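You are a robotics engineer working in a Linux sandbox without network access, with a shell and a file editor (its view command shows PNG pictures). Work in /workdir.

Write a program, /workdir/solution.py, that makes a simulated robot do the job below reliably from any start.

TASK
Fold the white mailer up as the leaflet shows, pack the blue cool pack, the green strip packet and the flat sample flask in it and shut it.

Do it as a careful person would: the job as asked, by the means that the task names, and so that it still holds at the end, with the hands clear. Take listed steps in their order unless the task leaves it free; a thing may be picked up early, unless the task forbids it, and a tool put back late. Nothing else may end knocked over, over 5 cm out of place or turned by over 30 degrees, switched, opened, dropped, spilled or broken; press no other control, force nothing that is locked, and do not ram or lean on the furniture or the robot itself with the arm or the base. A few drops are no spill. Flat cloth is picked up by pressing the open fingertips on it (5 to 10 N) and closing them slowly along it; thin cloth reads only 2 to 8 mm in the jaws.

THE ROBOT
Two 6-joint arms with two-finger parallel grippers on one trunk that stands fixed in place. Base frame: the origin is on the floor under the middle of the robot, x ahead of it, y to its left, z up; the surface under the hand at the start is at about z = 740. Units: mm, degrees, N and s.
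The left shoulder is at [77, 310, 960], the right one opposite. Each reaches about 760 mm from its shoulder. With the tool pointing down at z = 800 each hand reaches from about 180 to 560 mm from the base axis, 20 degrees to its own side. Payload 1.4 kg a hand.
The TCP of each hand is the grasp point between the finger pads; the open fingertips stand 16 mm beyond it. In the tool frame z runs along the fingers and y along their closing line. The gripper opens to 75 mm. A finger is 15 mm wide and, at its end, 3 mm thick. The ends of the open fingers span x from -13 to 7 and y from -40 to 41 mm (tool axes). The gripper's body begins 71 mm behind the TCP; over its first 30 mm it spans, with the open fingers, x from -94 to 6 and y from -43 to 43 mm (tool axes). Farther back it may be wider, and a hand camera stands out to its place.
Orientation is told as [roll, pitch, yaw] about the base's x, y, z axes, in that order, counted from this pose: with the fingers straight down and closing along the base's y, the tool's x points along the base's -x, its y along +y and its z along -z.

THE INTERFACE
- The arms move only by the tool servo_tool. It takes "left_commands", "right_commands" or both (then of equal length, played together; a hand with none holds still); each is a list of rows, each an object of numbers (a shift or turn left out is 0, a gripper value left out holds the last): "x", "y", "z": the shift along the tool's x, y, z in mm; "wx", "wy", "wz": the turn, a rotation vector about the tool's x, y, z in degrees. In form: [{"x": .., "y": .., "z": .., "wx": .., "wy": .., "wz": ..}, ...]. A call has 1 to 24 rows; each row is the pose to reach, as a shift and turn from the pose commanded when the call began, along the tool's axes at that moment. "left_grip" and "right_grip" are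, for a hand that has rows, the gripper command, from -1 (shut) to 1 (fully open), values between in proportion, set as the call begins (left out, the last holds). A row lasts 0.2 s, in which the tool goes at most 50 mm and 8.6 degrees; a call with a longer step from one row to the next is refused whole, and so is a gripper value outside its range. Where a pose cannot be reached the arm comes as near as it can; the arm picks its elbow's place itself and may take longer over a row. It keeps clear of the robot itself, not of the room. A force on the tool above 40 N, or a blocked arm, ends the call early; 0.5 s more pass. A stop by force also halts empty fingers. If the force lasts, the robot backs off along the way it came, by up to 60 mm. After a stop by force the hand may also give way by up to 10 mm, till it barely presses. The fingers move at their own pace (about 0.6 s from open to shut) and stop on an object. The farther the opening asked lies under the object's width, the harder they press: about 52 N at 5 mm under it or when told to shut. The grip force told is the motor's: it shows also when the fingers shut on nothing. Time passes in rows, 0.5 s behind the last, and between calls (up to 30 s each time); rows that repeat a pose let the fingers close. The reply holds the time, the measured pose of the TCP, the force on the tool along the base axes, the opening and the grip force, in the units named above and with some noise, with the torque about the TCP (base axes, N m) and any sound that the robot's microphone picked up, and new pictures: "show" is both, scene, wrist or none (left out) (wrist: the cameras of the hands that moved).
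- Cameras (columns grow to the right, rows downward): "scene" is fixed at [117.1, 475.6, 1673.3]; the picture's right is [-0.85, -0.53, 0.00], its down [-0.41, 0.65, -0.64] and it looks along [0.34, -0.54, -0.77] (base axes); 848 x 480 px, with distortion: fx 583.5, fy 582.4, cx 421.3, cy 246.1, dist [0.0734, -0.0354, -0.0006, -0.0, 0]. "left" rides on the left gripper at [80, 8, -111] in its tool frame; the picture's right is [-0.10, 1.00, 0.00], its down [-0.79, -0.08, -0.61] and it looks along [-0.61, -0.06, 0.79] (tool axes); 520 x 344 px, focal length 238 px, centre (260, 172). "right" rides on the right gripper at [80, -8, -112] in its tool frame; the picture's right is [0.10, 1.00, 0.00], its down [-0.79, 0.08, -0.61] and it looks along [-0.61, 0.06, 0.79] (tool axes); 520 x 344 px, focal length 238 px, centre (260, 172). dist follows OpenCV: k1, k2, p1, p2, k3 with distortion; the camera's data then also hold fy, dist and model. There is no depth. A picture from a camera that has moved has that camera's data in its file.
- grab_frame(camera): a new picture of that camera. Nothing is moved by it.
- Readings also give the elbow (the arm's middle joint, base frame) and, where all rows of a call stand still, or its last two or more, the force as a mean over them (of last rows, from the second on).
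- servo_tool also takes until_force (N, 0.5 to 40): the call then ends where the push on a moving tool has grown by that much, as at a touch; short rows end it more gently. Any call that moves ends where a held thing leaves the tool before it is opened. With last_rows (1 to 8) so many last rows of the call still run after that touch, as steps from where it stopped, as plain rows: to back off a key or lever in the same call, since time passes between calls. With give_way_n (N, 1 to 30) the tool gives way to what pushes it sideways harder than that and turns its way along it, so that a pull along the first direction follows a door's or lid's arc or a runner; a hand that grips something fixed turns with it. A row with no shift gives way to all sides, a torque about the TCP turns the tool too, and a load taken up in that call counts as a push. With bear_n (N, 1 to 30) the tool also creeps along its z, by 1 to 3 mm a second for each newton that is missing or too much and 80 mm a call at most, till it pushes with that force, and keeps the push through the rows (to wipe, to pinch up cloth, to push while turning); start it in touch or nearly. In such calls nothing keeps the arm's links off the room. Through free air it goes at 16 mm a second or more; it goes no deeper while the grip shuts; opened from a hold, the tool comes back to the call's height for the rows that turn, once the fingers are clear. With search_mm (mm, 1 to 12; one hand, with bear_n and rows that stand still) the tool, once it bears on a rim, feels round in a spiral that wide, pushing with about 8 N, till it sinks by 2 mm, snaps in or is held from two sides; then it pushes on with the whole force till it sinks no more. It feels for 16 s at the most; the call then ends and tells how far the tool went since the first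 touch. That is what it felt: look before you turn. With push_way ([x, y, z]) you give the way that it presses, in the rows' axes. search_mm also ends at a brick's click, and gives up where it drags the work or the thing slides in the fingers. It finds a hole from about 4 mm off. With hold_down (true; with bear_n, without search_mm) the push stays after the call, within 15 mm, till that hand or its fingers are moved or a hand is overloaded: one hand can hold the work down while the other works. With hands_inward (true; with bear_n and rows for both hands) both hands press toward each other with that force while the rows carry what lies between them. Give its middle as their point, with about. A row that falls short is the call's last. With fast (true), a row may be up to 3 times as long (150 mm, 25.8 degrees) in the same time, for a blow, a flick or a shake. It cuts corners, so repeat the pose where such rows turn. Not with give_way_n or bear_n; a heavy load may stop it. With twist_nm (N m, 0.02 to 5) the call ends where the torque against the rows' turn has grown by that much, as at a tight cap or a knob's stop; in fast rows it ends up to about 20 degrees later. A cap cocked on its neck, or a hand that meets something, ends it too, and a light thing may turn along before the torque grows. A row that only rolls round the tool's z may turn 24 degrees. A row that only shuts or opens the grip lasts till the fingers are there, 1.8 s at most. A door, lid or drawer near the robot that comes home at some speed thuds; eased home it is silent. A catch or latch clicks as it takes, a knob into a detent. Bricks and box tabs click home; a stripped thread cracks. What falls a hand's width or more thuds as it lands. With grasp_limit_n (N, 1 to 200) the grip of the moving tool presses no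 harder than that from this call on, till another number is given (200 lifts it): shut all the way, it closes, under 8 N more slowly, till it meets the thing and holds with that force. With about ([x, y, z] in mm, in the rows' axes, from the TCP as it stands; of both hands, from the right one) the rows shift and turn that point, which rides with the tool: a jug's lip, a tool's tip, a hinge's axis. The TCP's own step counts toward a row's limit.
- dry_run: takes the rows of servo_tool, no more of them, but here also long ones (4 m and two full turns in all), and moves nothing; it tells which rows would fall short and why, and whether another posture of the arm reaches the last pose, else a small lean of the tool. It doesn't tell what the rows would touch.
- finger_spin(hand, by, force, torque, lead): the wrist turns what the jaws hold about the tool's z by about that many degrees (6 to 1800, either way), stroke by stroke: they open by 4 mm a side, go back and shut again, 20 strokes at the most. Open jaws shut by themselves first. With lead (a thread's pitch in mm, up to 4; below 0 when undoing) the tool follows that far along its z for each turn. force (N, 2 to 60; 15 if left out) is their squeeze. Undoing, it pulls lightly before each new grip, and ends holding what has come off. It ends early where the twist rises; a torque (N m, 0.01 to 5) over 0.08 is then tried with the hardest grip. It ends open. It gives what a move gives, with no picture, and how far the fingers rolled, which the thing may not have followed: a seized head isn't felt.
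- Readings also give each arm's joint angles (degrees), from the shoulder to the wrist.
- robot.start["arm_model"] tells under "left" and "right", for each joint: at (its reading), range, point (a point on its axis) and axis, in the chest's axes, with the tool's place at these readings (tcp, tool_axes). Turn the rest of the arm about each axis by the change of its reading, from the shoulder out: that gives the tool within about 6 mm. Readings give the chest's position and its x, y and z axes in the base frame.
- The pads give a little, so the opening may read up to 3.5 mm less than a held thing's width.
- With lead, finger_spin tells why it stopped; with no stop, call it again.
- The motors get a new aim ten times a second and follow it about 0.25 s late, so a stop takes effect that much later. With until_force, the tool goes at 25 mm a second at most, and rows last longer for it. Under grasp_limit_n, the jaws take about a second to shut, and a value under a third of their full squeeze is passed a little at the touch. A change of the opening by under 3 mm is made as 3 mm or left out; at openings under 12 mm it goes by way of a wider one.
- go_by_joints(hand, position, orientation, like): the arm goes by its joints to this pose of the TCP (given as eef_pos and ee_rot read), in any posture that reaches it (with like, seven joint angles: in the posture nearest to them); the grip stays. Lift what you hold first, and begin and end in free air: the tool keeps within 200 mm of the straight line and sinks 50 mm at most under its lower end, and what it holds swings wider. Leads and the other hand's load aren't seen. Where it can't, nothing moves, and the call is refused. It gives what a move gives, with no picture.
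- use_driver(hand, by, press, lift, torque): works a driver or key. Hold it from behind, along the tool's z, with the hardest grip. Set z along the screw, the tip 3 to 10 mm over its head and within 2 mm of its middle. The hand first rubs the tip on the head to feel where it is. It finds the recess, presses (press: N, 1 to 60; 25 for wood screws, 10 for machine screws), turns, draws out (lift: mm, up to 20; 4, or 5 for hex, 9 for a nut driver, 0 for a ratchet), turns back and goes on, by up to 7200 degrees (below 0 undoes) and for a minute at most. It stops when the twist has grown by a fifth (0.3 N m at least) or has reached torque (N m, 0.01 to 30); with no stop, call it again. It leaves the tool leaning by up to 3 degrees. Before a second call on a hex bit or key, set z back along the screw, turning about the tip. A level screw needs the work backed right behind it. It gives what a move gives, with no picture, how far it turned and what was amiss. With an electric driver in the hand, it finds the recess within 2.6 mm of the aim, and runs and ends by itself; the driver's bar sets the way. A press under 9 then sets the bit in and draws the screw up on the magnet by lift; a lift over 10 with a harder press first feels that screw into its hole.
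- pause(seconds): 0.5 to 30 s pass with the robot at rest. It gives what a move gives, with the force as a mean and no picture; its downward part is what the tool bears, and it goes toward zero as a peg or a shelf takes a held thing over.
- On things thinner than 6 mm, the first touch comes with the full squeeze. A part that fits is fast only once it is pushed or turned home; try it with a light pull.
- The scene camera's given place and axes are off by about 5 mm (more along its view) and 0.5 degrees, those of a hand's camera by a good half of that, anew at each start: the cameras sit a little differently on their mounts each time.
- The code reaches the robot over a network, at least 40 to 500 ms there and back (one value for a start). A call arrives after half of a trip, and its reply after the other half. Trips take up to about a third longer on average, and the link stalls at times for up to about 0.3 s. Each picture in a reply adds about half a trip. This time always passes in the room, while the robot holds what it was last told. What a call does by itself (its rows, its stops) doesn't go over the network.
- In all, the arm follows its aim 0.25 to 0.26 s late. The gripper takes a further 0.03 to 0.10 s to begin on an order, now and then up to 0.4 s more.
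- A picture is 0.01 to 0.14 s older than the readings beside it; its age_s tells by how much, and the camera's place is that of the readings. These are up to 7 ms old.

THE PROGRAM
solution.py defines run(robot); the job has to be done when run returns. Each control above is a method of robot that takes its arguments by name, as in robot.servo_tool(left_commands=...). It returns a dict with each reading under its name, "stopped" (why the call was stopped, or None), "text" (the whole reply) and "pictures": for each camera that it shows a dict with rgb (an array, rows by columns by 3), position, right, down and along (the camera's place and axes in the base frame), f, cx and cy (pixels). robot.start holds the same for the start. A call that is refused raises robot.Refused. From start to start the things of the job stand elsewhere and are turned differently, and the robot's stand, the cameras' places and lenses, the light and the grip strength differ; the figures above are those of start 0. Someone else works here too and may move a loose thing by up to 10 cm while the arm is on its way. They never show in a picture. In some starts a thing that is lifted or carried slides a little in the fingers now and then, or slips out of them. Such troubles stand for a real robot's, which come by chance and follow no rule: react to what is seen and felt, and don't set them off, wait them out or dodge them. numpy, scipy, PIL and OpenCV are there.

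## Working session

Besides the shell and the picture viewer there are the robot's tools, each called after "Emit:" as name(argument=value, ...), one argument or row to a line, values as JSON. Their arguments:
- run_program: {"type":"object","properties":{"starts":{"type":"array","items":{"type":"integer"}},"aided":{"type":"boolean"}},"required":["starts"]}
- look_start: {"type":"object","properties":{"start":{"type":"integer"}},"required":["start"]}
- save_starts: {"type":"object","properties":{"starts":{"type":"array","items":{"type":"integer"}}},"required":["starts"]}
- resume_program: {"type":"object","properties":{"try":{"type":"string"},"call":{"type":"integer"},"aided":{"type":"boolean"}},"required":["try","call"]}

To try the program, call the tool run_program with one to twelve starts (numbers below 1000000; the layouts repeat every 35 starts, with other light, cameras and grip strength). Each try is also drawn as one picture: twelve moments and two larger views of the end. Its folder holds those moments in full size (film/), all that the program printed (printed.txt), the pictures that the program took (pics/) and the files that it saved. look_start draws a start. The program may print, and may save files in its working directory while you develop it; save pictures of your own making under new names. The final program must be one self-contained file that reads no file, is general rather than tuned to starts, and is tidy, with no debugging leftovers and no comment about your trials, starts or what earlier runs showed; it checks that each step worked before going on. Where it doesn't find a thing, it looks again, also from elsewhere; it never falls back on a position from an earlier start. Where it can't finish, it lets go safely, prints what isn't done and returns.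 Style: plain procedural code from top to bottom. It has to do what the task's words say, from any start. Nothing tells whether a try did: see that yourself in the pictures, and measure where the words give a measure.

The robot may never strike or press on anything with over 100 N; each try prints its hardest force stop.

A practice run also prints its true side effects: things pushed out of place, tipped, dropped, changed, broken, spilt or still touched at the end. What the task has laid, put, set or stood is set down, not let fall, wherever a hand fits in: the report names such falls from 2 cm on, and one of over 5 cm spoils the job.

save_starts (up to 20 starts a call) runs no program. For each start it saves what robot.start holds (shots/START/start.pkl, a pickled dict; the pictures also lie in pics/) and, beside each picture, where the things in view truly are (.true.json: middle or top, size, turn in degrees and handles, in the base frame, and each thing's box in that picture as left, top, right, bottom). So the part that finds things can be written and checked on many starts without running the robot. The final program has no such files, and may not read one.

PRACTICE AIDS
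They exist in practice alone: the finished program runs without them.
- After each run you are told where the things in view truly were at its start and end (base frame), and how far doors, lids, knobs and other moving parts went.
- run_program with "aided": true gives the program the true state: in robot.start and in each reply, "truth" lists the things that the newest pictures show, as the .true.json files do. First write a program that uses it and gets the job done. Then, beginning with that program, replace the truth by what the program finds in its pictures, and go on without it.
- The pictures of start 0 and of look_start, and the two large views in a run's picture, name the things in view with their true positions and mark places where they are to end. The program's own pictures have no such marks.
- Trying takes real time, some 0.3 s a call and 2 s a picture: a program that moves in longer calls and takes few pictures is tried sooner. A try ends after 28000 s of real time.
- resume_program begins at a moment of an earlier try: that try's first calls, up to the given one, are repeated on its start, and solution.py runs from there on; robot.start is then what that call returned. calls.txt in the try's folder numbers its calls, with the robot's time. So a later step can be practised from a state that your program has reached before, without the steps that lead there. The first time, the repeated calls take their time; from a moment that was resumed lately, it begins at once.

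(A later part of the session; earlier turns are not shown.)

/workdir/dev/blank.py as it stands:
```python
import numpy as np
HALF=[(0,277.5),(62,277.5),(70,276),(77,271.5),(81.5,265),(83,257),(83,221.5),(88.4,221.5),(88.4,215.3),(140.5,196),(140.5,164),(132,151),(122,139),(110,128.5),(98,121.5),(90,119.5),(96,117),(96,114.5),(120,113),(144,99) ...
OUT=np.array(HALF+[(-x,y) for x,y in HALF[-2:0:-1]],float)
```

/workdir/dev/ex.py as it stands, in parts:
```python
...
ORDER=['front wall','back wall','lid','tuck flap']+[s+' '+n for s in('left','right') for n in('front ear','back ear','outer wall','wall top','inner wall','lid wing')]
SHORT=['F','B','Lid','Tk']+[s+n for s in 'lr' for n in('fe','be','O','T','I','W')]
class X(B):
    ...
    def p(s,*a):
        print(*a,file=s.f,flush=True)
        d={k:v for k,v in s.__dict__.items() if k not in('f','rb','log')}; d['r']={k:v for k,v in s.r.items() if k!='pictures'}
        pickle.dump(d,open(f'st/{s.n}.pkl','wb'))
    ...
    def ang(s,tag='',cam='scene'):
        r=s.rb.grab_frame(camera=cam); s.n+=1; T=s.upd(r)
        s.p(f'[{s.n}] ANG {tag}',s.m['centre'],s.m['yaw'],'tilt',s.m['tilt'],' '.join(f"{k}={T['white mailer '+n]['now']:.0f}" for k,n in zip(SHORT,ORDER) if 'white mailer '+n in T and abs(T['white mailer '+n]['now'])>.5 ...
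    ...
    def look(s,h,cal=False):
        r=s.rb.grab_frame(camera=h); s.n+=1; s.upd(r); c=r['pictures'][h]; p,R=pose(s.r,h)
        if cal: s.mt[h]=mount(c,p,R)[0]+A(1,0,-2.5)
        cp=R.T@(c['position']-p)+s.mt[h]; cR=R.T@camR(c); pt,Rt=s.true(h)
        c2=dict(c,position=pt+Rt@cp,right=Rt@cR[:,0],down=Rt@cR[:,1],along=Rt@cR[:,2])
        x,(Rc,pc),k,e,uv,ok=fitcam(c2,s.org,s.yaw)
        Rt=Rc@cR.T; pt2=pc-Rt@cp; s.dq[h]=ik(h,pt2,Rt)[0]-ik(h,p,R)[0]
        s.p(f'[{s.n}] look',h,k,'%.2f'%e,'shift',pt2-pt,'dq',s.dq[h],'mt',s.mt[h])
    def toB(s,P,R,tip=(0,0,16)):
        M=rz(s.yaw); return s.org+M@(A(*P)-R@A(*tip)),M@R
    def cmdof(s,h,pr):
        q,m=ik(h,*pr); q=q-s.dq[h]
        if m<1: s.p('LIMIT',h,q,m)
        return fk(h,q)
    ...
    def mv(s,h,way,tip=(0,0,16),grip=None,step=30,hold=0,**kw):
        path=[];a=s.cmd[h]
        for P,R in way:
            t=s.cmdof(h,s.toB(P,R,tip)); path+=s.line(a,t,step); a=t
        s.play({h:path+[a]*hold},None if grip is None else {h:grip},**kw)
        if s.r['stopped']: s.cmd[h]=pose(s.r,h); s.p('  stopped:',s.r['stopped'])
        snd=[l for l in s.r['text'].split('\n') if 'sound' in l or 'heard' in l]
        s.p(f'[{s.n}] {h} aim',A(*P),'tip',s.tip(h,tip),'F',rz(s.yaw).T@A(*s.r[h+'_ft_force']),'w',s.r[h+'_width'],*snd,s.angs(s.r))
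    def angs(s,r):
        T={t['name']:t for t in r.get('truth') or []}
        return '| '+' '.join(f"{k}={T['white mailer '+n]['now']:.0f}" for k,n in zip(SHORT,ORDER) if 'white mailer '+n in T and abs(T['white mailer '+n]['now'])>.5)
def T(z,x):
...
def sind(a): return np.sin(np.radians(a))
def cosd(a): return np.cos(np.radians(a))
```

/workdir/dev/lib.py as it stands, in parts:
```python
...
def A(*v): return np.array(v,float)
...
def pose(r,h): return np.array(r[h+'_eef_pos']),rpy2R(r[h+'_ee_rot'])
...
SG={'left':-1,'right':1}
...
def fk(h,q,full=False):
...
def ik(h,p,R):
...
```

```bash
cd /workdir/dev; python3 - <<'E'
s=open('ex.py').read()
s=s.replace("""'w',s.r[h+'_width'],*snd)""","""'w',s.r[h+'_width'],*snd,s.angs(s.r))
    def angs(s,r):
        T={t['name']:t for t in r.get('truth') or []}
        return '| '+' '.join(f"{k}={T['white mailer '+n]['now']:.0f}" for k,n in zip(SHORT,ORDER) if 'white mailer '+n in T and abs(T['white mailer '+n]['now'])>.5)""")
open('ex.py','w').write(s)
E
cat > ../solution.py <<'E'
import sys,os
sys.path.insert(0,'/workdir/dev')
from ex import *
def run(robot):
    b=X(robot,('006',10))
    def lean(a,x=(0,-1,0)): return T((sind(a),0,-cosd(a)),x)
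    for name,R,g in (('pad15',lean(15),1),('pad35',lean(35),1),('shut0',lean(0),-1),('pad3',lean(3),1),('edge',lean(10,(-1,0,0)),-1)):
        b.p('-----',name)
        tip=(0,0,16)
        if g>0: tip=(0,37.5*np.sign(-R[0,1]),16)
        if name=='edge': tip=(-8,0,16)
        b.mv('left',[((-236,0,40),R)],tip,grip=g,hold=3); b.look('left')
        b.mv('left',[((-236,0,-5),R)],tip,step=8,hold=1)
        b.mv('left',[((-214,0,-4),R)],tip,step=4,hold=1)
        for x,z in ((-214,10),(-214,20),(-213,30)):
            b.mv('left',[((x,0,z),R)],tip,step=3)
        b.ang('', 'left')
        b.mv('left',[((-250,0,30),R)],tip,step=8)
        b.mv('left',[((-250,0,60),R),((-215,0,60),R),((-215,0,-8),R),((-215,0,30),R)],tip,step=15)
E
```

```text
(no output)
```

Emit:
resume_program(
  try="006_start27",
  call=10,
  aided=true,
)

```text
start 27: the program ran to its end; ended at 90 s after 50 calls; force stops 0; side effects: kit box is still touched; picture: runs/007_start27/film.png
truly, at the start (base frame, mm): white mailer middle [361.0, 37.0, 741.0], turned -91.0 degrees; blue cool pack middle [421.0, 439.0, 748.0], turned 39.0 degrees; white mailer inside top [365.0, 37.0, 743.0], turned -91.0 degrees; green strip packet middle [592.0, 240.0, 748.0], turned -155.0 degrees; flat sample flask middle [461.0, -242.0, 750.0], turned 96.0 degrees; white mailer left inner wall middle [364.0, 236.0, 741.0], turned to 0.0 degrees (shut 90.0, open 0.0); white mailer right outer wall middle [359.0, -93.0, 741.0], turned to -0.0 degrees (shut 90.0, open 0.0); white mailer right front ear middle [275.0, -80.0, 741.0], turned to -0.0 degrees (shut 90.0, open 0.0); white mailer right wall top middle [359.0, -128.0, 741.0], turned to 0.0 degrees (shut 90.0, open 0.0); white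 mailer left wall top middle [363.0, 202.0, 741.0], turned to 0.0 degrees (shut 90.0, open 0.0); white mailer right inner wall middle [358.0, -162.0, 741.0], turned to 0.0 degrees (shut 90.0, open 0.0); white mailer left outer wall middle [363.0, 167.0, 741.0], turned to -0.0 degrees (shut 90.0, open 0.0); white mailer right back ear middle [443.0, -83.0, 741.0], turned to 0.0 degrees (shut 90.0, open 0.0); white mailer front wall middle [276.0, 38.0, 741.0], turned to 0.0 degrees (shut 90.0, open 0.0); white mailer left front ear middle [278.0, 157.0, 741.0], turned to -0.0 degrees (shut 90.0, open 0.0); white mailer left back ear middle [447.0, 155.0, 741.0], turned to 0.0 degrees (shut 90.0, open 0.0)
truly, at the end (base frame, mm): white mailer middle [362.0, 38.0, 741.0], turned -91.0 degrees; blue cool pack middle [421.0, 439.0, 748.0], turned 39.0 degrees; white mailer inside top [366.0, 38.0, 743.0], turned -91.0 degrees; green strip packet middle [592.0, 240.0, 748.0], turned -155.0 degrees; flat sample flask middle [461.0, -242.0, 750.0], turned 96.0 degrees; white mailer left inner wall middle [364.0, 237.0, 742.0], turned to 0.1 degrees (shut 90.0, open 0.0); white mailer right outer wall middle [360.0, -92.0, 742.0], turned to 0.0 degrees (shut 90.0, open 0.0); white mailer left wall top middle [364.0, 203.0, 742.0], turned to -0.1 degrees (shut 90.0, open 0.0); white mailer right back ear middle [444.0, -81.0, 742.0], turned to 0.0 degrees (shut 90.0, open 0.0); white mailer right front ear middle [276.0, -79.0, 741.0], turned to 0.0 degrees (shut 90.0, open 0.0); white mailer right wall top middle [360.0, -126.0, 742.0], turned to -0.0 degrees (shut 90.0, open 0.0); white mailer left outer wall middle [363.0, 168.0, 742.0], turned to 0.0 degrees (shut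 90.0, open 0.0); white mailer front wall middle [276.0, 39.0, 741.0], turned to 0.0 degrees (shut 90.0, open 0.0); white mailer back wall middle [447.0, 37.0, 741.0], turned to 0.0 degrees (shut 90.0, open 0.0); white mailer right inner wall middle [359.0, -161.0, 742.0], turned to -0.0 degrees (shut 90.0, open 0.0); white mailer left front ear middle [279.0, 158.0, 742.0], turned to 0.0 degrees (shut 90.0, open 0.0)
truly, parts that move: white mailer left inner wall turns from 90 (shut) to 0 (open) degrees: 0 at the start, 0 to 1.6 on the way, 0.1 at the end; white mailer right outer wall turns from 90 (shut) to 0 (open) degrees: -0 at the start, -0 to -0 on the way, 0 at the end; white mailer right front ear turns from 90 (shut) to 0 (open) degrees: -0 at the start, -0 to -0 on the way, 0 at the end; white mailer right wall top turns from 90 (shut) to 0 (open) degrees: 0 at the start, 0 to 0 on the way, -0 at the end; white mailer left wall top turns from 90 (shut) to 0 (open) degrees: 0 at the start, -0.1 to 1.8 on the way, -0.1 at the end; white mailer right inner wall turns from 90 (shut) to 0 (open) degrees: 0 at the start, 0 to 0 on the way, -0 at the end; white mailer left outer wall turns from 90 (shut) to 0 (open) degrees: -0 at the start, -0 to 3.3 on the way, 0 at the end; white mailer right back ear turns from 90 (shut) to 0 (open) degrees: 0 at the start, 0 to 0 on the way, 0 at the end
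```

```bash
cd /workdir/runs; d=$(ls -d */ | tail -1); cat $d/log.txt
```

```text
----- pad15
[11] left aim [-236.    0.   40.] tip [-236.6    1.6   36.6] F [-0.6  1.3 -0.6] w 74.9 | 
[12] look left 157 0.14 shift [-0.7  4.6 -1.7] dq [ 0.2  2.3 -4.   5.4  0.7 -0.2] mt [-4.3  2.   7. ]
[13] left aim [-236.    0.   -5.] tip [-237.     4.1    1.5] F [-0.3 -0.1  5.9] w 74.9 | 
[14] left aim [-214.    0.   -4.] tip [-234.4    3.9    1.5] F [-4.5 -0.4  5.5] w 74.9 | 
[15] left aim [-214.    0.   10.] tip [-226.     2.2    4.8] F [-2.   1.3 -1.1] w 74.9 | lO=1
[16] left aim [-214.    0.   20.] tip [-225.8    1.5   14.6] F [-0.9  0.8 -0.3] w 74.9 | lO=3 lT=2 lI=1
[17] left aim [-213.    0.   30.] tip [-218.1   -5.    24.7] F [-0.1 -0.3 -0.9] w 74.9 | lT=1 lI=1
[18] ANG  [361.0, 38.0, 741.0] -91.0 tilt 0 lT=1 lI=1
[19] left aim [-250.    0.   30.] tip [-249.9   -4.2   26.3] F [ 0.  -0.9 -0.4] w 74.9 | lT=1 lI=1
[20] left aim [-215.    0.   30.] tip [-216.6   -5.8   24.6] F [-0.   0.2 -0.3] w 74.9 | 
----- pad35
[21] left aim [-236.    0.   40.] tip [-235.9    1.    41.8] F [ 1.1 -2.2  0.2] w 74.9 | 
[22] look left 204 0.19 shift [ 0.9 -2.2  1. ] dq [ 0.7  2.1 -4.1  5.3  0.7 -0.3] mt [-4.3  2.   7. ]
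[23] left aim [-236.    0.   -5.] tip [-236.1    3.     2.4] F [-0.9 -1.3  5.4] w 74.9 | 
[24] left aim [-214.    0.   -4.] tip [-231.9    4.1    2.5] F [-6.9  1.8  8.1] w 74.9 | 
[25] left aim [-214.    0.   10.] tip [-226.1    2.6    4.1] F [-3.7  0.1  1.1] w 74.9 | 
[26] left aim [-214.    0.   20.] tip [-218.    -0.5   15.4] F [-0.2  0.9 -1.5] w 74.9 | 
[27] left aim [-213.    0.   30.] tip [-216.5   -2.7   24.4] F [-1.3 -0.3 -0.8] w 74.9 | 
[28] ANG  [361.0, 38.0, 741.0] -91.0 tilt 0 
[29] left aim [-250.    0.   30.] tip [-249.5   -0.2   30.7] F [ 1.1 -1.  -0.4] w 74.9 | 
[30] left aim [-215.    0.   30.] tip [-216.9   -5.    24.4] F [ 0.4 -0.6 -0.9] w 74.9 | 
----- shut0
[31] left aim [-236.    0.   40.] tip [-237.4   -1.3   37.2] F [-0.4 -0.2 -0.3] w 0.0 | 
[32] look left 120 0.17 shift [-1.4  2.4 -0.8] dq [ 0.1  2.5 -4.4  5.9  0.2 -0.5] mt [-4.3  2.   7. ]
[33] left aim [-236.    0.   -5.] tip [-236.3    3.8    0.9] F [-0.2  1.2  5.1] w 0.0 | 
[34] left aim [-214.    0.   -4.] tip [-228.3    2.9    0.7] F [-2.3 -1.2  2.5] w 0.0 | 
[35] left aim [-214.    0.   10.] tip [-227.4    2.1    4.7] F [-2.   1.3 -0.4] w 0.0 | lO=1
[36] left aim [-214.    0.   20.] tip [-226.9    2.1   13.7] F [-2.2 -0.1  0.7] w 0.0 | lO=3 lT=2 lI=2
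[37] left aim [-213.    0.   30.] tip [-218.3   -3.6   23.9] F [ 1.2 -1.1 -0.8] w 0.0 | lT=1 lI=1
[38] ANG  [361.0, 38.0, 741.0] -91.0 tilt 0 lT=1 lI=1
[39] left aim [-250.    0.   30.] tip [-249.6   -0.7   26.5] F [-0.2  1.4 -0.4] w 0.0 | lT=1 lI=1
[40] left aim [-215.    0.   30.] tip [-216.3   -5.8   24.9] F [ 0.2  0.6 -1.1] w 0.0 | 
----- pad3
[41] left aim [-236.    0.   40.] tip [-239.5   -3.9   34. ] F [ 0.1  0.  -0.7] w 74.2 | 
[42] look left 114 0.19 shift [0.1 1.8 0.1] dq [-0.1  2.5 -4.5  6.   0.6 -0.6] mt [-4.3  2.   7. ]
[43] left aim [-236.    0.   -5.] tip [-239.     3.9    1.3] F [0.4 1.2 5.7] w 74.2 | 
[44] left aim [-214.    0.   -4.] tip [-225.7    2.5    2. ] F [-3.3 -0.5  2.7] w 74.2 | 
[45] left aim [-214.    0.   10.] tip [-225.9    1.5    4.9] F [-1.6 -0.2 -0.5] w 74.6 | 
[46] left aim [-214.    0.   20.] tip [-225.4    1.3   14.3] F [-2.4  0.3 -0.8] w 74.6 | lO=3 lT=2 lI=1
[47] left aim [-213.    0.   30.] tip [-217.6   -3.8   23.8] F [-0.5 -0.6 -1.3] w 74.2 | lT=1 lI=1
[48] ANG  [361.0, 38.0, 741.0] -91.0 tilt 0 lT=1 lI=1
[49] left aim [-250.    0.   30.] tip [-248.6    0.6   26.5] F [ 0.6  1.5 -0.2] w 74.2 | lT=1 lI=1
[50] left aim [-215.    0.   30.] tip [-218.8   -5.2   25.5] F [ 0.8 -0.4 -2.1] w 74.2 | 
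----- edge
[51] left aim [-236.    0.   40.] tip [-235.4   -0.2   38.3] F [ 0.2  0.3 -1. ] w 0.0 | 
[52] look left 227 0.20 shift [ 1.4 -1.6 -2.1] dq [ 0.3  2.5 -3.8  4.5  0.8 -0.7] mt [-4.3  2.   7. ]
[53] left aim [-236.    0.   -5.] tip [-235.9    3.7    1.8] F [ 0.4 -1.6  7.8] w 0.0 | 
[54] left aim [-214.    0.   -4.] tip [-224.2    2.9    1.5] F [-2.5 -0.5  1.9] w 0.0 | 
[55] left aim [-214.    0.   10.] tip [-220.6   -6.5    4.5] F [-0.6  0.2  0.6] w 0.0 | 
[56] left aim [-214.    0.   20.] tip [-217.7   -4.4   15.5] F [-1.   0.2 -1.3] w 0.0 | 
[57] left aim [-213.    0.   30.] tip [-217.    -4.8   24.5] F [-0.2 -0.5  0.2] w 0.0 | 
[58] ANG  [362.0, 38.0, 741.0] -91.0 tilt 0 
[59] left aim [-250.    0.   30.] tip [-250.5   -3.6   25.6] F [ 0.1  0.  -1.1] w 0.0 | 
[60] left aim [-215.    0.   30.] tip [-216.5   -4.7   25.6] F [-0.5 -0.  -0.6] w 0.0 | 
```

```bash
cd /workdir/dev; cat > ../solution.py <<'E'
import sys,os
sys.path.insert(0,'/workdir/dev')
from ex import *
def run(robot):
    b=X(robot,('006',10))
    def lean(a,x=(0,-1,0)): return T((sind(a),0,-cosd(a)),x)
    R=lean(10); tip=(0,0,16)
    b.mv('left',[((-236,0,30),R)],tip,grip=-1,hold=3); b.look('left')
    b.mv('left',[((-236,0,-5),R)],tip,step=8,hold=1)
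    b.mv('left',[((-195,0,-4),lean(18))],tip,step=5,hold=1)
    for x,z in ((-195,10),(-195,20),(-193,30),(-188,40),(-180,50),(-170,60),(-160,70)):
        b.mv('left',[((x,0,z),lean(18))],tip,step=3)
    b.ang('', 'scene')
    b.mv('left',[((-250,0,70),R)],tip,step=8,hold=3)
    b.ang('', 'scene')
    b.mv('left',[((-250,0,70),R)],tip,step=8,hold=20)
E
```

```text
(no output)
```

Emit:
resume_program(
  try="006_start27",
  call=10,
  aided=true,
)

```text
start 27: the program ran to its end; ended at 38 s after 15 calls; force stops 0; side effects: kit box is still touched; picture: runs/008_start27/film.png
truly, at the start (base frame, mm): white mailer middle [361.0, 37.0, 741.0], turned -91.0 degrees; blue cool pack middle [421.0, 439.0, 748.0], turned 39.0 degrees; white mailer inside top [365.0, 37.0, 743.0], turned -91.0 degrees; green strip packet middle [592.0, 240.0, 748.0], turned -155.0 degrees; flat sample flask middle [461.0, -242.0, 750.0], turned 96.0 degrees; white mailer left inner wall middle [364.0, 236.0, 741.0], turned to 0.0 degrees (shut 90.0, open 0.0); white mailer right outer wall middle [359.0, -93.0, 741.0], turned to -0.0 degrees (shut 90.0, open 0.0); white mailer right front ear middle [275.0, -80.0, 741.0], turned to -0.0 degrees (shut 90.0, open 0.0); white mailer right wall top middle [359.0, -128.0, 741.0], turned to 0.0 degrees (shut 90.0, open 0.0); white mailer left wall top middle [363.0, 202.0, 741.0], turned to 0.0 degrees (shut 90.0, open 0.0); white mailer right inner wall middle [358.0, -162.0, 741.0], turned to 0.0 degrees (shut 90.0, open 0.0); white mailer left outer wall middle [363.0, 167.0, 741.0], turned to -0.0 degrees (shut 90.0, open 0.0); white mailer right back ear middle [443.0, -83.0, 741.0], turned to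 0.0 degrees (shut 90.0, open 0.0); white mailer front wall middle [276.0, 38.0, 741.0], turned to 0.0 degrees (shut 90.0, open 0.0); white mailer left front ear middle [278.0, 157.0, 741.0], turned to -0.0 degrees (shut 90.0, open 0.0); white mailer left back ear middle [447.0, 155.0, 741.0], turned to 0.0 degrees (shut 90.0, open 0.0)
truly, at the end (base frame, mm): white mailer middle [361.0, 38.0, 741.0], turned -91.0 degrees; blue cool pack middle [421.0, 439.0, 748.0], turned 39.0 degrees; white mailer inside top [365.0, 38.0, 743.0], turned -91.0 degrees; green strip packet middle [592.0, 240.0, 748.0], turned -155.0 degrees; white mailer right outer wall middle [359.0, -92.0, 742.0], turned to 0.0 degrees (shut 90.0, open 0.0); white mailer left inner wall middle [364.0, 237.0, 742.0], turned to -0.4 degrees (shut 90.0, open 0.0); white mailer right back ear middle [444.0, -82.0, 742.0], turned to 0.0 degrees (shut 90.0, open 0.0); white mailer right front ear middle [275.0, -80.0, 742.0], turned to 0.0 degrees (shut 90.0, open 0.0); white mailer right wall top middle [359.0, -127.0, 742.0], turned to -0.0 degrees (shut 90.0, open 0.0); white mailer front wall middle [276.0, 39.0, 742.0], turned to 0.0 degrees (shut 90.0, open 0.0); white mailer back wall middle [447.0, 37.0, 741.0], turned to 0.0 degrees (shut 90.0, open 0.0); white mailer left wall top middle [363.0, 202.0, 742.0], turned to -0.4 degrees (shut 90.0, open 0.0); white mailer right inner wall middle [359.0, -161.0, 742.0], turned to -0.0 degrees (shut 90.0, open 0.0); white mailer left outer wall middle [363.0, 168.0, 742.0], turned to 0.7 degrees (shut 90.0, open 0.0); white mailer left front ear middle [279.0, 157.0, 742.0], turned to -0.0 degrees (shut 90.0, open 0.0); white mailer left back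 ear middle [447.0, 155.0, 742.0], turned to 0.0 degrees (shut 90.0, open 0.0)
truly, parts that move: white mailer left inner wall turns from 90 (shut) to 0 (open) degrees: 0 at the start, -0.4 to 12.6 on the way, -0.4 at the end; white mailer right outer wall turns from 90 (shut) to 0 (open) degrees: -0 at the start, -0 to -0 on the way, 0 at the end; white mailer right front ear turns from 90 (shut) to 0 (open) degrees: -0 at the start, -0 to -0 on the way, 0 at the end; white mailer right wall top turns from 90 (shut) to 0 (open) degrees: 0 at the start, 0 to 0 on the way, -0 at the end; white mailer left wall top turns from 90 (shut) to 0 (open) degrees: 0 at the start, -0.4 to 12.5 on the way, -0.4 at the end; white mailer right inner wall turns from 90 (shut) to 0 (open) degrees: 0 at the start, 0 to 0 on the way, -0 at the end; white mailer left outer wall turns from 90 (shut) to 0 (open) degrees: -0 at the start, -0 to 2.1 on the way, 0.7 at the end; white mailer right back ear turns from 90 (shut) to 0 (open) degrees: 0 at the start, 0 to 0 on the way, 0 at the end
```

```bash
cd /workdir/runs; d=$(ls -d */ | tail -1); cat $d/log.txt
```

```text
[11] left aim [-236.    0.   30.] tip [-236.8    0.5   27.3] F [-0.4  1.2  0.3] w 0.0 | 
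[12] look left 138 0.19 shift [-1.3  3.4 -1.1] dq [ 0.3  2.2 -4.   5.4  0.4 -0.2] mt [-4.3  2.   7. ]
[13] left aim [-236.    0.   -5.] tip [-236.7    3.6    1.1] F [-1.3  2.4  5.5] w 0.0 | 
[14] left aim [-195.    0.   -4.] tip [-226.7    4.9    1.2] F [-9.8  0.2  7. ] w 0.0 | 
[15] left aim [-195.    0.   10.] tip [-226.5    4.7    2.6] F [-6.4  1.8 -0.3] w 0.0 | 
[16] left aim [-195.    0.   20.] tip [-226.6    4.4   11.6] F [-5.2  2.1 -1.3] w 0.0 | lO=2 lT=2 lI=2
[17] left aim [-193.    0.   30.] tip [-224.7    4.1   21.6] F [-6.7  1.2  0.6] w 0.0 | lO=2 lT=6 lI=6
[18] left aim [-188.    0.   40.] tip [-220.5    4.2   31.3] F [-6.7  0.2  1.1] w 0.0 | lT=12 lI=13
[19] left aim [-180.    0.   50.] tip [-184.1   -4.7   43.5] F [ 0.2  0.4 -1.2] w 0.0 | lO=1
[20] left aim [-170.    0.   60.] tip [-174.3   -3.3   53.3] F [-0.5 -0.  -0.7] w 0.0 | lO=1
[21] left aim [-160.    0.   70.] tip [-163.8   -4.3   63.5] F [ 0.2  0.  -1.3] w 0.0 | lO=1
[22] ANG  [361.0, 38.0, 741.0] -91.0 tilt 0 lO=1
[23] left aim [-250.    0.   70.] tip [-247.1   -2.7   65.7] F [ 0.5 -0.4  0.2] w 0.0 | lO=1
[24] ANG  [361.0, 38.0, 741.0] -91.0 tilt 0 lO=1
[25] left aim [-250.    0.   70.] tip [-247.1   -2.7   65.7] F [-0.3 -0.  -0.5] w 0.0 | lO=1
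```

```bash
cd /workdir/dev; cat > e5.py <<'E'
from lib import *
import glob
np.set_printoptions(precision=2)
D=[]
for f in glob.glob('../runs/00[678]*/st/*.pkl'):
    d=pickle.load(open(f,'rb'))
    for h in SG:
        p,R=pose(d['r'],h); q=ik(h,p,R)[0]; qc=ik(h,*d['cmd'][h])[0]; _,_,pts,ax=fk(h,q,True)
        F=A(*d['r'][h+'_ft_force']); Tq=A(*d['r'][h+'_ft_torque'])
        tau=np.array([a@(np.cross((p-c)/1000,F)+Tq) for a,c in zip(ax,pts)])
        D.append(np.r_[np.radians(q-qc),tau])
D=np.array(D)
for j in range(6):
    k=np.polyfit(D[:,j],D[:,6+j],1); print(j,k,'res',np.std(D[:,6+j]-np.polyval(k,D[:,j])),'range deg',np.degrees(np.percentile(D[:,j],[0,10,50,90,100])))
E
python3 e5.py
```

```text
0 [53.46 -0.11] res 0.2880410408939998 range deg [-2.02 -0.51 -0.29  0.19  0.46]
1 [65.81 -0.55] res 0.4841137657539071 range deg [-4.41 -4.37 -1.2   0.8   0.97]
2 [58.24 -0.26] res 0.3391675711216548 range deg [-1.3  -0.97 -0.69  0.58  0.9 ]
3 [12.6  -0.01] res 0.21123709120425244 range deg [-1.47 -0.52  1.03  4.71  4.89]
4 [11.28 -0.05] res 0.11497544513787107 range deg [-1.81 -1.63 -0.48  1.18  6.61]
5 [8.6 0. ] res 0.038213127792165735 range deg [-2.12 -0.45  0.21  0.31  0.46]
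```

```bash
cd /workdir/dev; python3 - <<'E'
s=open('ex.py').read()
s=s.replace('''    def cmdof(s,h,pr):
        q,m=ik(h,*pr); q=q-s.dq[h]
''','''    def cmdof(s,h,pr,F=None,tip=None):
        q,m=ik(h,*pr)
        if F is not None:
            _,_,pts,ax=fk(h,q,True); at=pr[0]+pr[1]@A(*tip)
            q=q+np.degrees((np.cross(ax,(at-pts)/1000)@(rz(s.yaw)@A(*F)))/A(60,68,60,12,11.3,9))
        q=q-s.dq[h]
''').replace('''        for P,R in way:
            t=s.cmdof(h,s.toB(P,R,tip));''','''        for P,R,*F in way:
            t=s.cmdof(h,s.toB(P,R,tip),F[0] if F else None,tip);''')
open('ex.py','w').write(s)
E
cat > ../solution.py <<'E'
import sys,os
sys.path.insert(0,'/workdir/dev')
from ex import *
def run(robot):
    b=X(robot,('006',10))
    def lean(a,x=(0,-1,0)): return T((sind(a),0,-cosd(a)),x)
    R=lean(5); tip=(0,0,16)
    b.mv('left',[((-236,0,30),R)],tip,grip=-1,hold=3); b.look('left')
    b.mv('left',[((-236,0,0),R,(0,0,-4))],tip,step=8,hold=1)
    b.mv('left',[((-228,0,0),R,(9,0,-3))],tip,step=5,hold=1)
    for a in (8,16,24,32,40,50,60,75,90):
        fp=min(3,a/8)
        b.mv('left',[((-165-63*cosd(a),0,1+63*sind(a)),R,(9*cosd(a)+fp*sind(a),0,-9*sind(a)+fp*cosd(a)))],tip,step=3)
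    b.ang('', 'scene')
    b.mv('left',[((-200,0,70),R)],tip,step=3)
    b.mv('left',[((-250,0,70),R)],tip,step=8,hold=3)
    b.mv('left',[((-250,0,70),R)],tip,step=8,hold=20)
E
```

```text
(no output)
```

Emit:
resume_program(
  try="006_start27",
  call=10,
  aided=true,
)

```text
start 27: the program ran to its end; ended at 41 s after 17 calls; force stops 0; side effects: kit box is still touched; picture: runs/009_start27/film.png
truly, at the start (base frame, mm): white mailer middle [361.0, 37.0, 741.0], turned -91.0 degrees; blue cool pack middle [421.0, 439.0, 748.0], turned 39.0 degrees; white mailer inside top [365.0, 37.0, 743.0], turned -91.0 degrees; green strip packet middle [592.0, 240.0, 748.0], turned -155.0 degrees; flat sample flask middle [461.0, -242.0, 750.0], turned 96.0 degrees; white mailer left inner wall middle [364.0, 236.0, 741.0], turned to 0.0 degrees (shut 90.0, open 0.0); white mailer right outer wall middle [359.0, -93.0, 741.0], turned to -0.0 degrees (shut 90.0, open 0.0); white mailer right front ear middle [275.0, -80.0, 741.0], turned to -0.0 degrees (shut 90.0, open 0.0); white mailer right wall top middle [359.0, -128.0, 741.0], turned to 0.0 degrees (shut 90.0, open 0.0); white mailer left wall top middle [363.0, 202.0, 741.0], turned to 0.0 degrees (shut 90.0, open 0.0); white mailer right inner wall middle [358.0, -162.0, 741.0], turned to 0.0 degrees (shut 90.0, open 0.0); white mailer left outer wall middle [363.0, 167.0, 741.0], turned to -0.0 degrees (shut 90.0, open 0.0); white mailer right back ear middle [443.0, -83.0, 741.0], turned to 0.0 degrees (shut 90.0, open 0.0); white mailer front wall middle [276.0, 38.0, 741.0], turned to 0.0 degrees (shut 90.0, open 0.0); white mailer left front ear middle [278.0, 157.0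, 741.0], turned to -0.0 degrees (shut 90.0, open 0.0); white mailer left back ear middle [447.0, 155.0, 741.0], turned to 0.0 degrees (shut 90.0, open 0.0)
truly, at the end (base frame, mm): white mailer middle [361.0, 38.0, 741.0], turned -91.0 degrees; blue cool pack middle [421.0, 439.0, 748.0], turned 39.0 degrees; white mailer inside top [365.0, 37.0, 743.0], turned -91.0 degrees; green strip packet middle [592.0, 240.0, 748.0], turned -155.0 degrees; white mailer right outer wall middle [359.0, -92.0, 741.0], turned to 0.0 degrees (shut 90.0, open 0.0); white mailer left inner wall middle [364.0, 234.0, 755.0], turned to 25.6 degrees (shut 90.0, open 0.0); white mailer right back ear middle [444.0, -82.0, 742.0], turned to 0.0 degrees (shut 90.0, open 0.0); white mailer right front ear middle [276.0, -80.0, 742.0], turned to 0.0 degrees (shut 90.0, open 0.0); white mailer right wall top middle [359.0, -127.0, 741.0], turned to -0.0 degrees (shut 90.0, open 0.0); white mailer front wall middle [276.0, 39.0, 742.0], turned to 0.0 degrees (shut 90.0, open 0.0); white mailer back wall middle [447.0, 36.0, 741.0], turned to 0.0 degrees (shut 90.0, open 0.0); white mailer left wall top middle [363.0, 202.0, 742.0], turned to -0.1 degrees (shut 90.0, open 0.0); white mailer right inner wall middle [359.0, -162.0, 742.0], turned to -0.0 degrees (shut 90.0, open 0.0); white mailer left outer wall middle [363.0, 168.0, 742.0], turned to 0.0 degrees (shut 90.0, open 0.0); white mailer left back ear middle [447.0, 155.0, 742.0], turned to 0.0 degrees (shut 90.0, open 0.0); white mailer left front ear middle [279.0, 157.0, 742.0], turned to -0.0 degrees (shut 90.0, open 0.0)
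truly, parts that move: white mailer left inner wall turns from 90 (shut) to 0 (open) degrees: 0 at the start, 0 to 52.1 on the way, 25.6 at the end; white mailer right outer wall turns from 90 (shut) to 0 (open) degrees: -0 at the start, -0 to -0 on the way, 0 at the end; white mailer right front ear turns from 90 (shut) to 0 (open) degrees: -0 at the start, -0 to -0 on the way, 0 at the end; white mailer right wall top turns from 90 (shut) to 0 (open) degrees: 0 at the start, 0 to 0 on the way, -0 at the end; white mailer left wall top turns from 90 (shut) to 0 (open) degrees: 0 at the start, -0.1 to 14.2 on the way, -0.1 at the end; white mailer right inner wall turns from 90 (shut) to 0 (open) degrees: 0 at the start, 0 to 0 on the way, -0 at the end; white mailer left outer wall turns from 90 (shut) to 0 (open) degrees: -0 at the start, -0 to -0 on the way, 0 at the end; white mailer right back ear turns from 90 (shut) to 0 (open) degrees: 0 at the start, 0 to 0 on the way, 0 at the end
```

```bash
cd /workdir/runs; d=$(ls -d */ | tail -1); cat $d/log.txt
```

```text
[11] left aim [-236.    0.   30.] tip [-236.9    0.8   26.7] F [-0.3  1.3  0.2] w 0.0 | 
[12] look left 120 0.17 shift [-1.3  4.2 -0.7] dq [ 0.2  2.4 -4.4  5.9  0.3 -0.4] mt [-4.3  2.   7. ]
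[13] left aim [-236.    0.    0.] tip [-238.1    0.2    1. ] F [-0.5  1.6  6. ] w 0.0 | 
[14] left aim [-228.    0.    0.] tip [-226.     0.7    1.8] F [-10.6   0.9   6.4] w 0.0 | 
[15] left aim [-227.4    0.     9.8] tip [-225.5    0.4    5.4] F [-8.3  0.8 -0.7] w 0.0 | lT=1 lI=1
[16] left aim [-225.6    0.    18.4] tip [-224.5    0.4   14.4] F [-10.6   0.8   0.7] w 0.0 | lT=5 lI=5
[17] left aim [-222.6    0.    26.6] tip [-222.2    0.4   23.1] F [-8.6  0.1  1.2] w 0.0 | lT=9 lI=9
[18] left aim [-218.4    0.    34.4] tip [-219.8    0.5   29.5] F [-9.5  0.2  2. ] w 0.0 | lT=11 lI=12
[19] left aim [-213.3    0.    41.5] tip [-217.2    0.6   34.8] F [-9.4  0.7  2.4] w 0.0 | lT=14 lI=15
[20] left aim [-205.5    0.    49.3] tip [-213.     0.7   41.4] F [-9.8 -0.1  3.3] w 0.0 | lT=14 lI=22
[21] left aim [-196.5    0.    55.6] tip [-208.3    0.5   46.7] F [-10.5   0.4   5.2] w 0.0 | lT=14 lI=28
[22] left aim [-181.3    0.    61.9] tip [-200.4    0.1   53.8] F [-8.6  1.5  7.4] w 0.0 | lT=10 lI=43
[23] left aim [-165.    0.   64.] tip [-195.5    0.1   56.1] F [-9.4  0.9  9.6] w 0.0 | lT=5 lI=52
[24] ANG  [361.0, 37.0, 741.0] -91.0 tilt 0 lT=5 lI=52
[25] left aim [-200.    0.   70.] tip [-198.5    0.1   66.5] F [ 0.7  1.1 -1.4] w 0.0 | lI=26
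[26] left aim [-250.    0.   70.] tip [-249.7    1.3   67.3] F [ 0.9  0.7 -0.5] w 0.0 | lI=26
[27] left aim [-250.    0.   70.] tip [-249.7    1.3   67.3] F [0.9 1.7 0.2] w 0.0 | lI=26
```

```bash
cd /workdir/dev; cat > ../solution.py <<'E'
import sys,os
sys.path.insert(0,'/workdir/dev')
from ex import *
def run(robot):
    b=X(robot,('009',27))
    def lean(a,x=(0,-1,0)): return T((sind(a),0,-cosd(a)),x)
    R=lean(30); tip=(0,0,16)
    def arc(a,r=48): return (-168-r*cosd(a),0,1+r*sind(a))
    b.mv('left',[((-245,0,20),R)],tip,step=10)
    b.mv('left',[((-215,0,20),R,(3,0,1))],tip,step=5)
    b.mv('left',[(arc(45),R,(3,0,2))],tip,step=5)
    last=45
    for a in (75,100,125,150):
        b.mv('left',[(arc(k),R,(3*sind(k),0,3*cosd(k))) for k in range(last+5,a+1,5)],tip,step=5,hold=2)
        last=a-50
        b.mv('left',[(arc(k),R) for k in range(a,last-1,-5)],tip,step=5)
    b.ang('', 'scene')
    b.mv('left',[((-220,0,90),R)],tip,step=8,hold=3)
    b.mv('left',[((-220,0,90),R)],tip,step=8,hold=23)
    b.rb.pause(seconds=30); b.n+=1
    b.ang('', 'scene')
E
```

```text
(no output)
```

Emit:
resume_program(
  try="009_start27",
  call=27,
  aided=true,
)

```text
start 27: the program ran to its end; ended at 114 s after 16 calls; force stops 0; side effects: kit box is still touched; picture: runs/010_start27/film.png
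truly, at the start (base frame, mm): white mailer middle [361.0, 37.0, 741.0], turned -91.0 degrees; blue cool pack middle [421.0, 439.0, 748.0], turned 39.0 degrees; white mailer inside top [365.0, 37.0, 743.0], turned -91.0 degrees; green strip packet middle [592.0, 240.0, 748.0], turned -155.0 degrees; flat sample flask middle [461.0, -242.0, 750.0], turned 96.0 degrees; white mailer left inner wall middle [364.0, 236.0, 741.0], turned to 0.0 degrees (shut 90.0, open 0.0); white mailer right outer wall middle [359.0, -93.0, 741.0], turned to -0.0 degrees (shut 90.0, open 0.0); white mailer right front ear middle [275.0, -80.0, 741.0], turned to -0.0 degrees (shut 90.0, open 0.0); white mailer right wall top middle [359.0, -128.0, 741.0], turned to 0.0 degrees (shut 90.0, open 0.0); white mailer left wall top middle [363.0, 202.0, 741.0], turned to 0.0 degrees (shut 90.0, open 0.0); white mailer right inner wall middle [358.0, -162.0, 741.0], turned to 0.0 degrees (shut 90.0, open 0.0); white mailer left outer wall middle [363.0, 167.0, 741.0], turned to -0.0 degrees (shut 90.0, open 0.0); white mailer right back ear middle [443.0, -83.0, 741.0], turned to 0.0 degrees (shut 90.0, open 0.0); white mailer front wall middle [276.0, 38.0, 741.0], turned to 0.0 degrees (shut 90.0, open 0.0); white mailer left front ear middle [278.0, 157.0, 741.0], turned to -0.0 degrees (shut 90.0, open 0.0); white mailer left back ear middle [447.0, 155.0, 741.0], turned to 0.0 degrees (shut 90.0, open 0.0)
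truly, at the end (base frame, mm): white mailer middle [362.0, 38.0, 741.0], turned -91.0 degrees; blue cool pack middle [421.0, 439.0, 748.0], turned 39.0 degrees; white mailer inside top [366.0, 38.0, 743.0], turned -91.0 degrees; green strip packet middle [592.0, 240.0, 748.0], turned -155.0 degrees; flat sample flask middle [461.0, -242.0, 750.0], turned 96.0 degrees; white mailer right outer wall middle [360.0, -92.0, 741.0], turned to 0.0 degrees (shut 90.0, open 0.0); white mailer left inner wall middle [364.0, 213.0, 772.0], turned to 76.0 degrees (shut 90.0, open 0.0); white mailer right back ear middle [444.0, -82.0, 741.0], turned to 0.0 degrees (shut 90.0, open 0.0); white mailer right front ear middle [276.0, -80.0, 741.0], turned to 0.0 degrees (shut 90.0, open 0.0); white mailer right wall top middle [360.0, -127.0, 741.0], turned to -0.0 degrees (shut 90.0, open 0.0); white mailer front wall middle [276.0, 39.0, 741.0], turned to 0.0 degrees (shut 90.0, open 0.0); white mailer back wall middle [447.0, 37.0, 741.0], turned to 0.0 degrees (shut 90.0, open 0.0); white mailer left wall top middle [364.0, 203.0, 742.0], turned to 1.4 degrees (shut 90.0, open 0.0); white mailer left outer wall middle [363.0, 168.0, 742.0], turned to 0.4 degrees (shut 90.0, open 0.0); white mailer right inner wall middle [359.0, -161.0, 741.0], turned to -0.0 degrees (shut 90.0, open 0.0); white mailer left front ear middle [279.0, 158.0, 742.0], turned to -0.0 degrees (shut 90.0, open 0.0)
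truly, parts that move: white mailer left inner wall turns from 90 (shut) to 0 (open) degrees: 0 at the start, 0 to 142.6 on the way, 76 at the end; white mailer right outer wall turns from 90 (shut) to 0 (open) degrees: -0 at the start, -0 to -0 on the way, 0 at the end; white mailer right front ear turns from 90 (shut) to 0 (open) degrees: -0 at the start, -0 to -0 on the way, 0 at the end; white mailer right wall top turns from 90 (shut) to 0 (open) degrees: 0 at the start, 0 to 0 on the way, -0 at the end; white mailer left wall top turns from 90 (shut) to 0 (open) degrees: 0 at the start, -0.1 to 14.2 on the way, 1.4 at the end; white mailer right inner wall turns from 90 (shut) to 0 (open) degrees: 0 at the start, 0 to 0 on the way, -0 at the end; white mailer left outer wall turns from 90 (shut) to 0 (open) degrees: -0 at the start, -0 to 12.2 on the way, 0.4 at the end; white mailer right back ear turns from 90 (shut) to 0 (open) degrees: 0 at the start, 0 to 0 on the way, 0 at the end
```

```bash
cd /workdir/runs; d=$(ls -d */ | tail -1); cat $d/log.txt
```

```text
[28] left aim [-245.    0.   20.] tip [-243.    -3.    21.7] F [ 0.4 -1.1  0.6] w 0.0 | lI=26
[29] left aim [-215.    0.   20.] tip [-222.6    0.3   22.2] F [-7.2  0.2  2.1] w 0.0 | lI=26
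[30] left aim [-201.9    0.    34.9] tip [-206.4    0.8   39.3] F [-6.1 -0.1  3.9] w 0.0 | lT=5 lI=44
[31] left aim [-180.4    0.    47.4] tip [-178.8    0.4   47.8] F [-1.7  1.6  0.7] w 0.0 | lO=10 lT=10 lI=52
[32] left aim [-211.5    0.    21.3] tip [-211.2    0.7   22.7] F [-0.7 -1.2  0.1] w 0.0 | lO=2 lT=5 lI=37
[33] left aim [-159.7    0.    48.3] tip [-159.5    0.    46.4] F [-3.4  1.8  0.9] w 0.0 | lO=12 lT=13 lI=80
[34] left aim [-198.9    0.    37.8] tip [-198.3   -2.    38.6] F [ 0.5 -1.4  0.4] w 0.0 | lO=4 lT=4 lI=50
[35] left aim [-140.5    0.    40.3] tip [-139.    -0.8   42.6] F [-1.6  0.5  0.9] w 0.0 | lO=8 lT=10 lI=117
[36] left aim [-180.4    0.    47.4] tip [-180.    -3.3   44.3] F [ 0.6 -1.7 -0.4] w 0.0 | lO=2 lT=3 lI=74
[37] left aim [-126.4    0.    25. ] tip [-129.9   -0.6   25.3] F [-1.7  0.6  2. ] w 0.0 | lT=9 lI=143
[38] left aim [-159.7    0.    48.3] tip [-159.2   -5.5   43.5] F [-1.2 -1.6 -0.2] w 0.0 | lT=4 lI=103
[39] ANG  [361.0, 38.0, 741.0] -91.0 tilt 0 lT=4 lI=103
[40] left aim [-220.    0.   90.] tip [-217.4   -4.6   84.6] F [ 0.5 -0.3 -0.3] w 0.0 | lT=1 lI=76
[41] left aim [-220.    0.   90.] tip [-217.4   -4.6   84.6] F [ 0.6 -0.8 -1.1] w 0.0 | lT=1 lI=76
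[43] ANG  [362.0, 38.0, 741.0] -91.0 tilt 0 lT=1 lI=76
```

```bash
cd /workdir/dev
cat > ../solution.py <<'E'
import sys,os
sys.path.insert(0,'/workdir/dev')
from ex import *
def run(robot):
    b=X(robot,('010',43))
    def lean(a,x=(0,-1,0)): return T((sind(a),0,-cosd(a)),x)
    R=lean(30); tip=(0,0,16)
    def arc(a,r=48): return (-168-r*cosd(a),0,1+r*sind(a))
    b.mv('left',[((-200,0,42),R)],tip,step=10)
    for a,wait in ((140,0),(140,60),(160,0),(180,0),(200,20)):
        b.mv('left',[(arc(min(k,180)),R,(2*sind(k),0,2*cosd(k)-(0 if k<=180 else k-180))) for k in range(70,a+1,10)],tip,step=10,hold=2)
        while wait>0: b.rb.pause(seconds=min(wait,30)); b.n+=1; wait-=30
        b.mv('left',[b_ for b_ in [(arc(k),R) for k in range(min(a,180),59,-10)]],tip,step=10,hold=2)
    b.ang('', 'scene')
E
```

```text
(no output)
```

Emit:
resume_program(
  try="010_start27",
  call=43,
  aided=true,
)

```text
start 27: the program ran to its end; ended at 232 s after 15 calls; force stops 0; side effects: kit box is still touched; picture: runs/011_start27/film.png
truly, at the start (base frame, mm): white mailer middle [361.0, 37.0, 741.0], turned -91.0 degrees; blue cool pack middle [421.0, 439.0, 748.0], turned 39.0 degrees; white mailer inside top [365.0, 37.0, 743.0], turned -91.0 degrees; green strip packet middle [592.0, 240.0, 748.0], turned -155.0 degrees; flat sample flask middle [461.0, -242.0, 750.0], turned 96.0 degrees; white mailer left inner wall middle [364.0, 236.0, 741.0], turned to 0.0 degrees (shut 90.0, open 0.0); white mailer right outer wall middle [359.0, -93.0, 741.0], turned to -0.0 degrees (shut 90.0, open 0.0); white mailer right front ear middle [275.0, -80.0, 741.0], turned to -0.0 degrees (shut 90.0, open 0.0); white mailer right wall top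 middle [359.0, -128.0, 741.0], turned to 0.0 degrees (shut 90.0, open 0.0); white mailer left wall top middle [363.0, 202.0, 741.0], turned to 0.0 degrees (shut 90.0, open 0.0); white mailer right inner wall middle [358.0, -162.0, 741.0], turned to 0.0 degrees (shut 90.0, open 0.0); white mailer left outer wall middle [363.0, 167.0, 741.0], turned to -0.0 degrees (shut 90.0, open 0.0); white mailer right back ear middle [443.0, -83.0, 741.0], turned to 0.0 degrees (shut 90.0, open 0.0); white mailer front wall middle [276.0, 38.0, 741.0], turned to 0.0 degrees (shut 90.0, open 0.0); white mailer left front ear middle [278.0, 157.0, 741.0], turned to -0.0 degrees (shut 90.0, open 0.0); white mailer left back ear middle [447.0, 155.0, 741.0], turned to 0.0 degrees (shut 90.0, open 0.0)
truly, at the end (base frame, mm): white mailer middle [362.0, 39.0, 741.0], turned -91.0 degrees; blue cool pack middle [421.0, 439.0, 748.0], turned 39.0 degrees; white mailer inside top [366.0, 39.0, 743.0], turned -91.0 degrees; green strip packet middle [592.0, 240.0, 748.0], turned -155.0 degrees; white mailer left inner wall middle [364.0, 199.0, 773.0], turned to 92.5 degrees (shut 90.0, open 0.0); white mailer left wall top middle [364.0, 204.0, 742.0], turned to 12.5 degrees (shut 90.0, open 0.0); white mailer right outer wall middle [361.0, -91.0, 741.0], turned to 0.0 degrees (shut 90.0, open 0.0); white mailer left outer wall middle [364.0, 169.0, 741.0], turned to -0.0 degrees (shut 90.0, open 0.0); white mailer right back ear middle [445.0, -81.0, 741.0], turned to 0.0 degrees (shut 90.0, open 0.0); white mailer right front ear middle [277.0, -79.0, 741.0], turned to 0.0 degrees (shut 90.0, open 0.0); white mailer right wall top middle [360.0, -126.0, 741.0], turned to -0.0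 degrees (shut 90.0, open 0.0); white mailer back wall middle [448.0, 38.0, 741.0], turned to 0.0 degrees (shut 90.0, open 0.0); white mailer front wall middle [277.0, 40.0, 741.0], turned to 0.0 degrees (shut 90.0, open 0.0); white mailer left back ear middle [448.0, 157.0, 742.0], turned to 0.0 degrees (shut 90.0, open 0.0); white mailer left front ear middle [279.0, 159.0, 742.0], turned to 0.0 degrees (shut 90.0, open 0.0); white mailer right inner wall middle [360.0, -160.0, 741.0], turned to -0.0 degrees (shut 90.0, open 0.0)
truly, parts that move: white mailer left inner wall turns from 90 (shut) to 0 (open) degrees: 0 at the start, 0 to 154.2 on the way, 92.5 at the end; white mailer right outer wall turns from 90 (shut) to 0 (open) degrees: -0 at the start, -0 to -0 on the way, 0 at the end; white mailer right front ear turns from 90 (shut) to 0 (open) degrees: -0 at the start, -0 to -0 on the way, 0 at the end; white mailer right wall top turns from 90 (shut) to 0 (open) degrees: 0 at the start, 0 to 0 on the way, -0 at the end; white mailer left wall top turns from 90 (shut) to 0 (open) degrees: 0 at the start, -0.1 to 25.8 on the way, 12.5 at the end; white mailer right inner wall turns from 90 (shut) to 0 (open) degrees: 0 at the start, 0 to 0 on the way, -0 at the end; white mailer left outer wall turns from 90 (shut) to 0 (open) degrees: -0 at the start, -0 to 12.2 on the way, -0 at the end; white mailer right back ear turns from 90 (shut) to 0 (open) degrees: 0 at the start, 0 to 0 on the way, 0 at the end
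```

```bash
cd /workdir/runs; d=$(ls -d */ | tail -1); cat $d/log.txt; python3 -c "import mujoco" ; pip list 2>/dev/null | head -30; which gcc g++
```

```text
[44] left aim [-200.    0.   42.] tip [-202.3    3.3   45.4] F [-0.4  0.6  1.4] w 0.0 | lT=1 lI=76
[45] left aim [-131.2    0.    31.9] tip [-132.2    0.8   34.8] F [-0.4  0.3  1. ] w 0.0 | lO=2 lT=6 lI=133
[46] left aim [-192.     0.    42.6] tip [-190.    -0.2   44.1] F [-0.1 -0.7  0.9] w 0.0 | lT=1 lI=76
[47] left aim [-131.2    0.    31.9] tip [-131.4   -0.1   34.8] F [-0.5 -0.   1.1] w 0.0 | lO=2 lT=6 lI=133
[50] left aim [-192.     0.    42.6] tip [-192.    -1.5   43.9] F [ 0.2 -0.5  0.2] w 0.0 | lT=1 lI=76
[51] left aim [-122.9    0.    17.4] tip [-125.3    1.2   20.4] F [-0.4 -0.4  2.4] w 0.0 | lT=7 lI=152
[52] left aim [-192.     0.    42.6] tip [-191.3   -1.1   43.6] F [ 0.2 -0.1  0.4] w 0.0 | lT=1 lI=83
[53] left aim [-120.    0.    1.] tip [-120.     0.6    6.6] F [-0.5 -1.1  4.6] w 0.0 | lT=26 lI=154
[54] left aim [-192.     0.    42.6] tip [-189.5   -0.1   44.7] F [ 0.5 -1.   0.8] w 0.0 | lT=10 lI=88
[55] left aim [-120.    0.    1.] tip [-123.6   -1.3    1.5] F [-0.4  1.5 26.6] w 0.0 | lT=26 lI=154
[57] left aim [-192.     0.    42.6] tip [-189.5   -1.3   44.1] F [ 0.1 -1.9  1. ] w 0.0 | lT=12 lI=92
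[58] ANG  [362.0, 39.0, 741.0] -91.0 tilt 0 lT=12 lI=92
which: no gcc in (/usr/local/sbin:/usr/local/bin:/usr/sbin:/usr/bin:/sbin:/bin)
which: no g++ in (/usr/local/sbin:/usr/local/bin:/usr/sbin:/usr/bin:/sbin:/bin)
```

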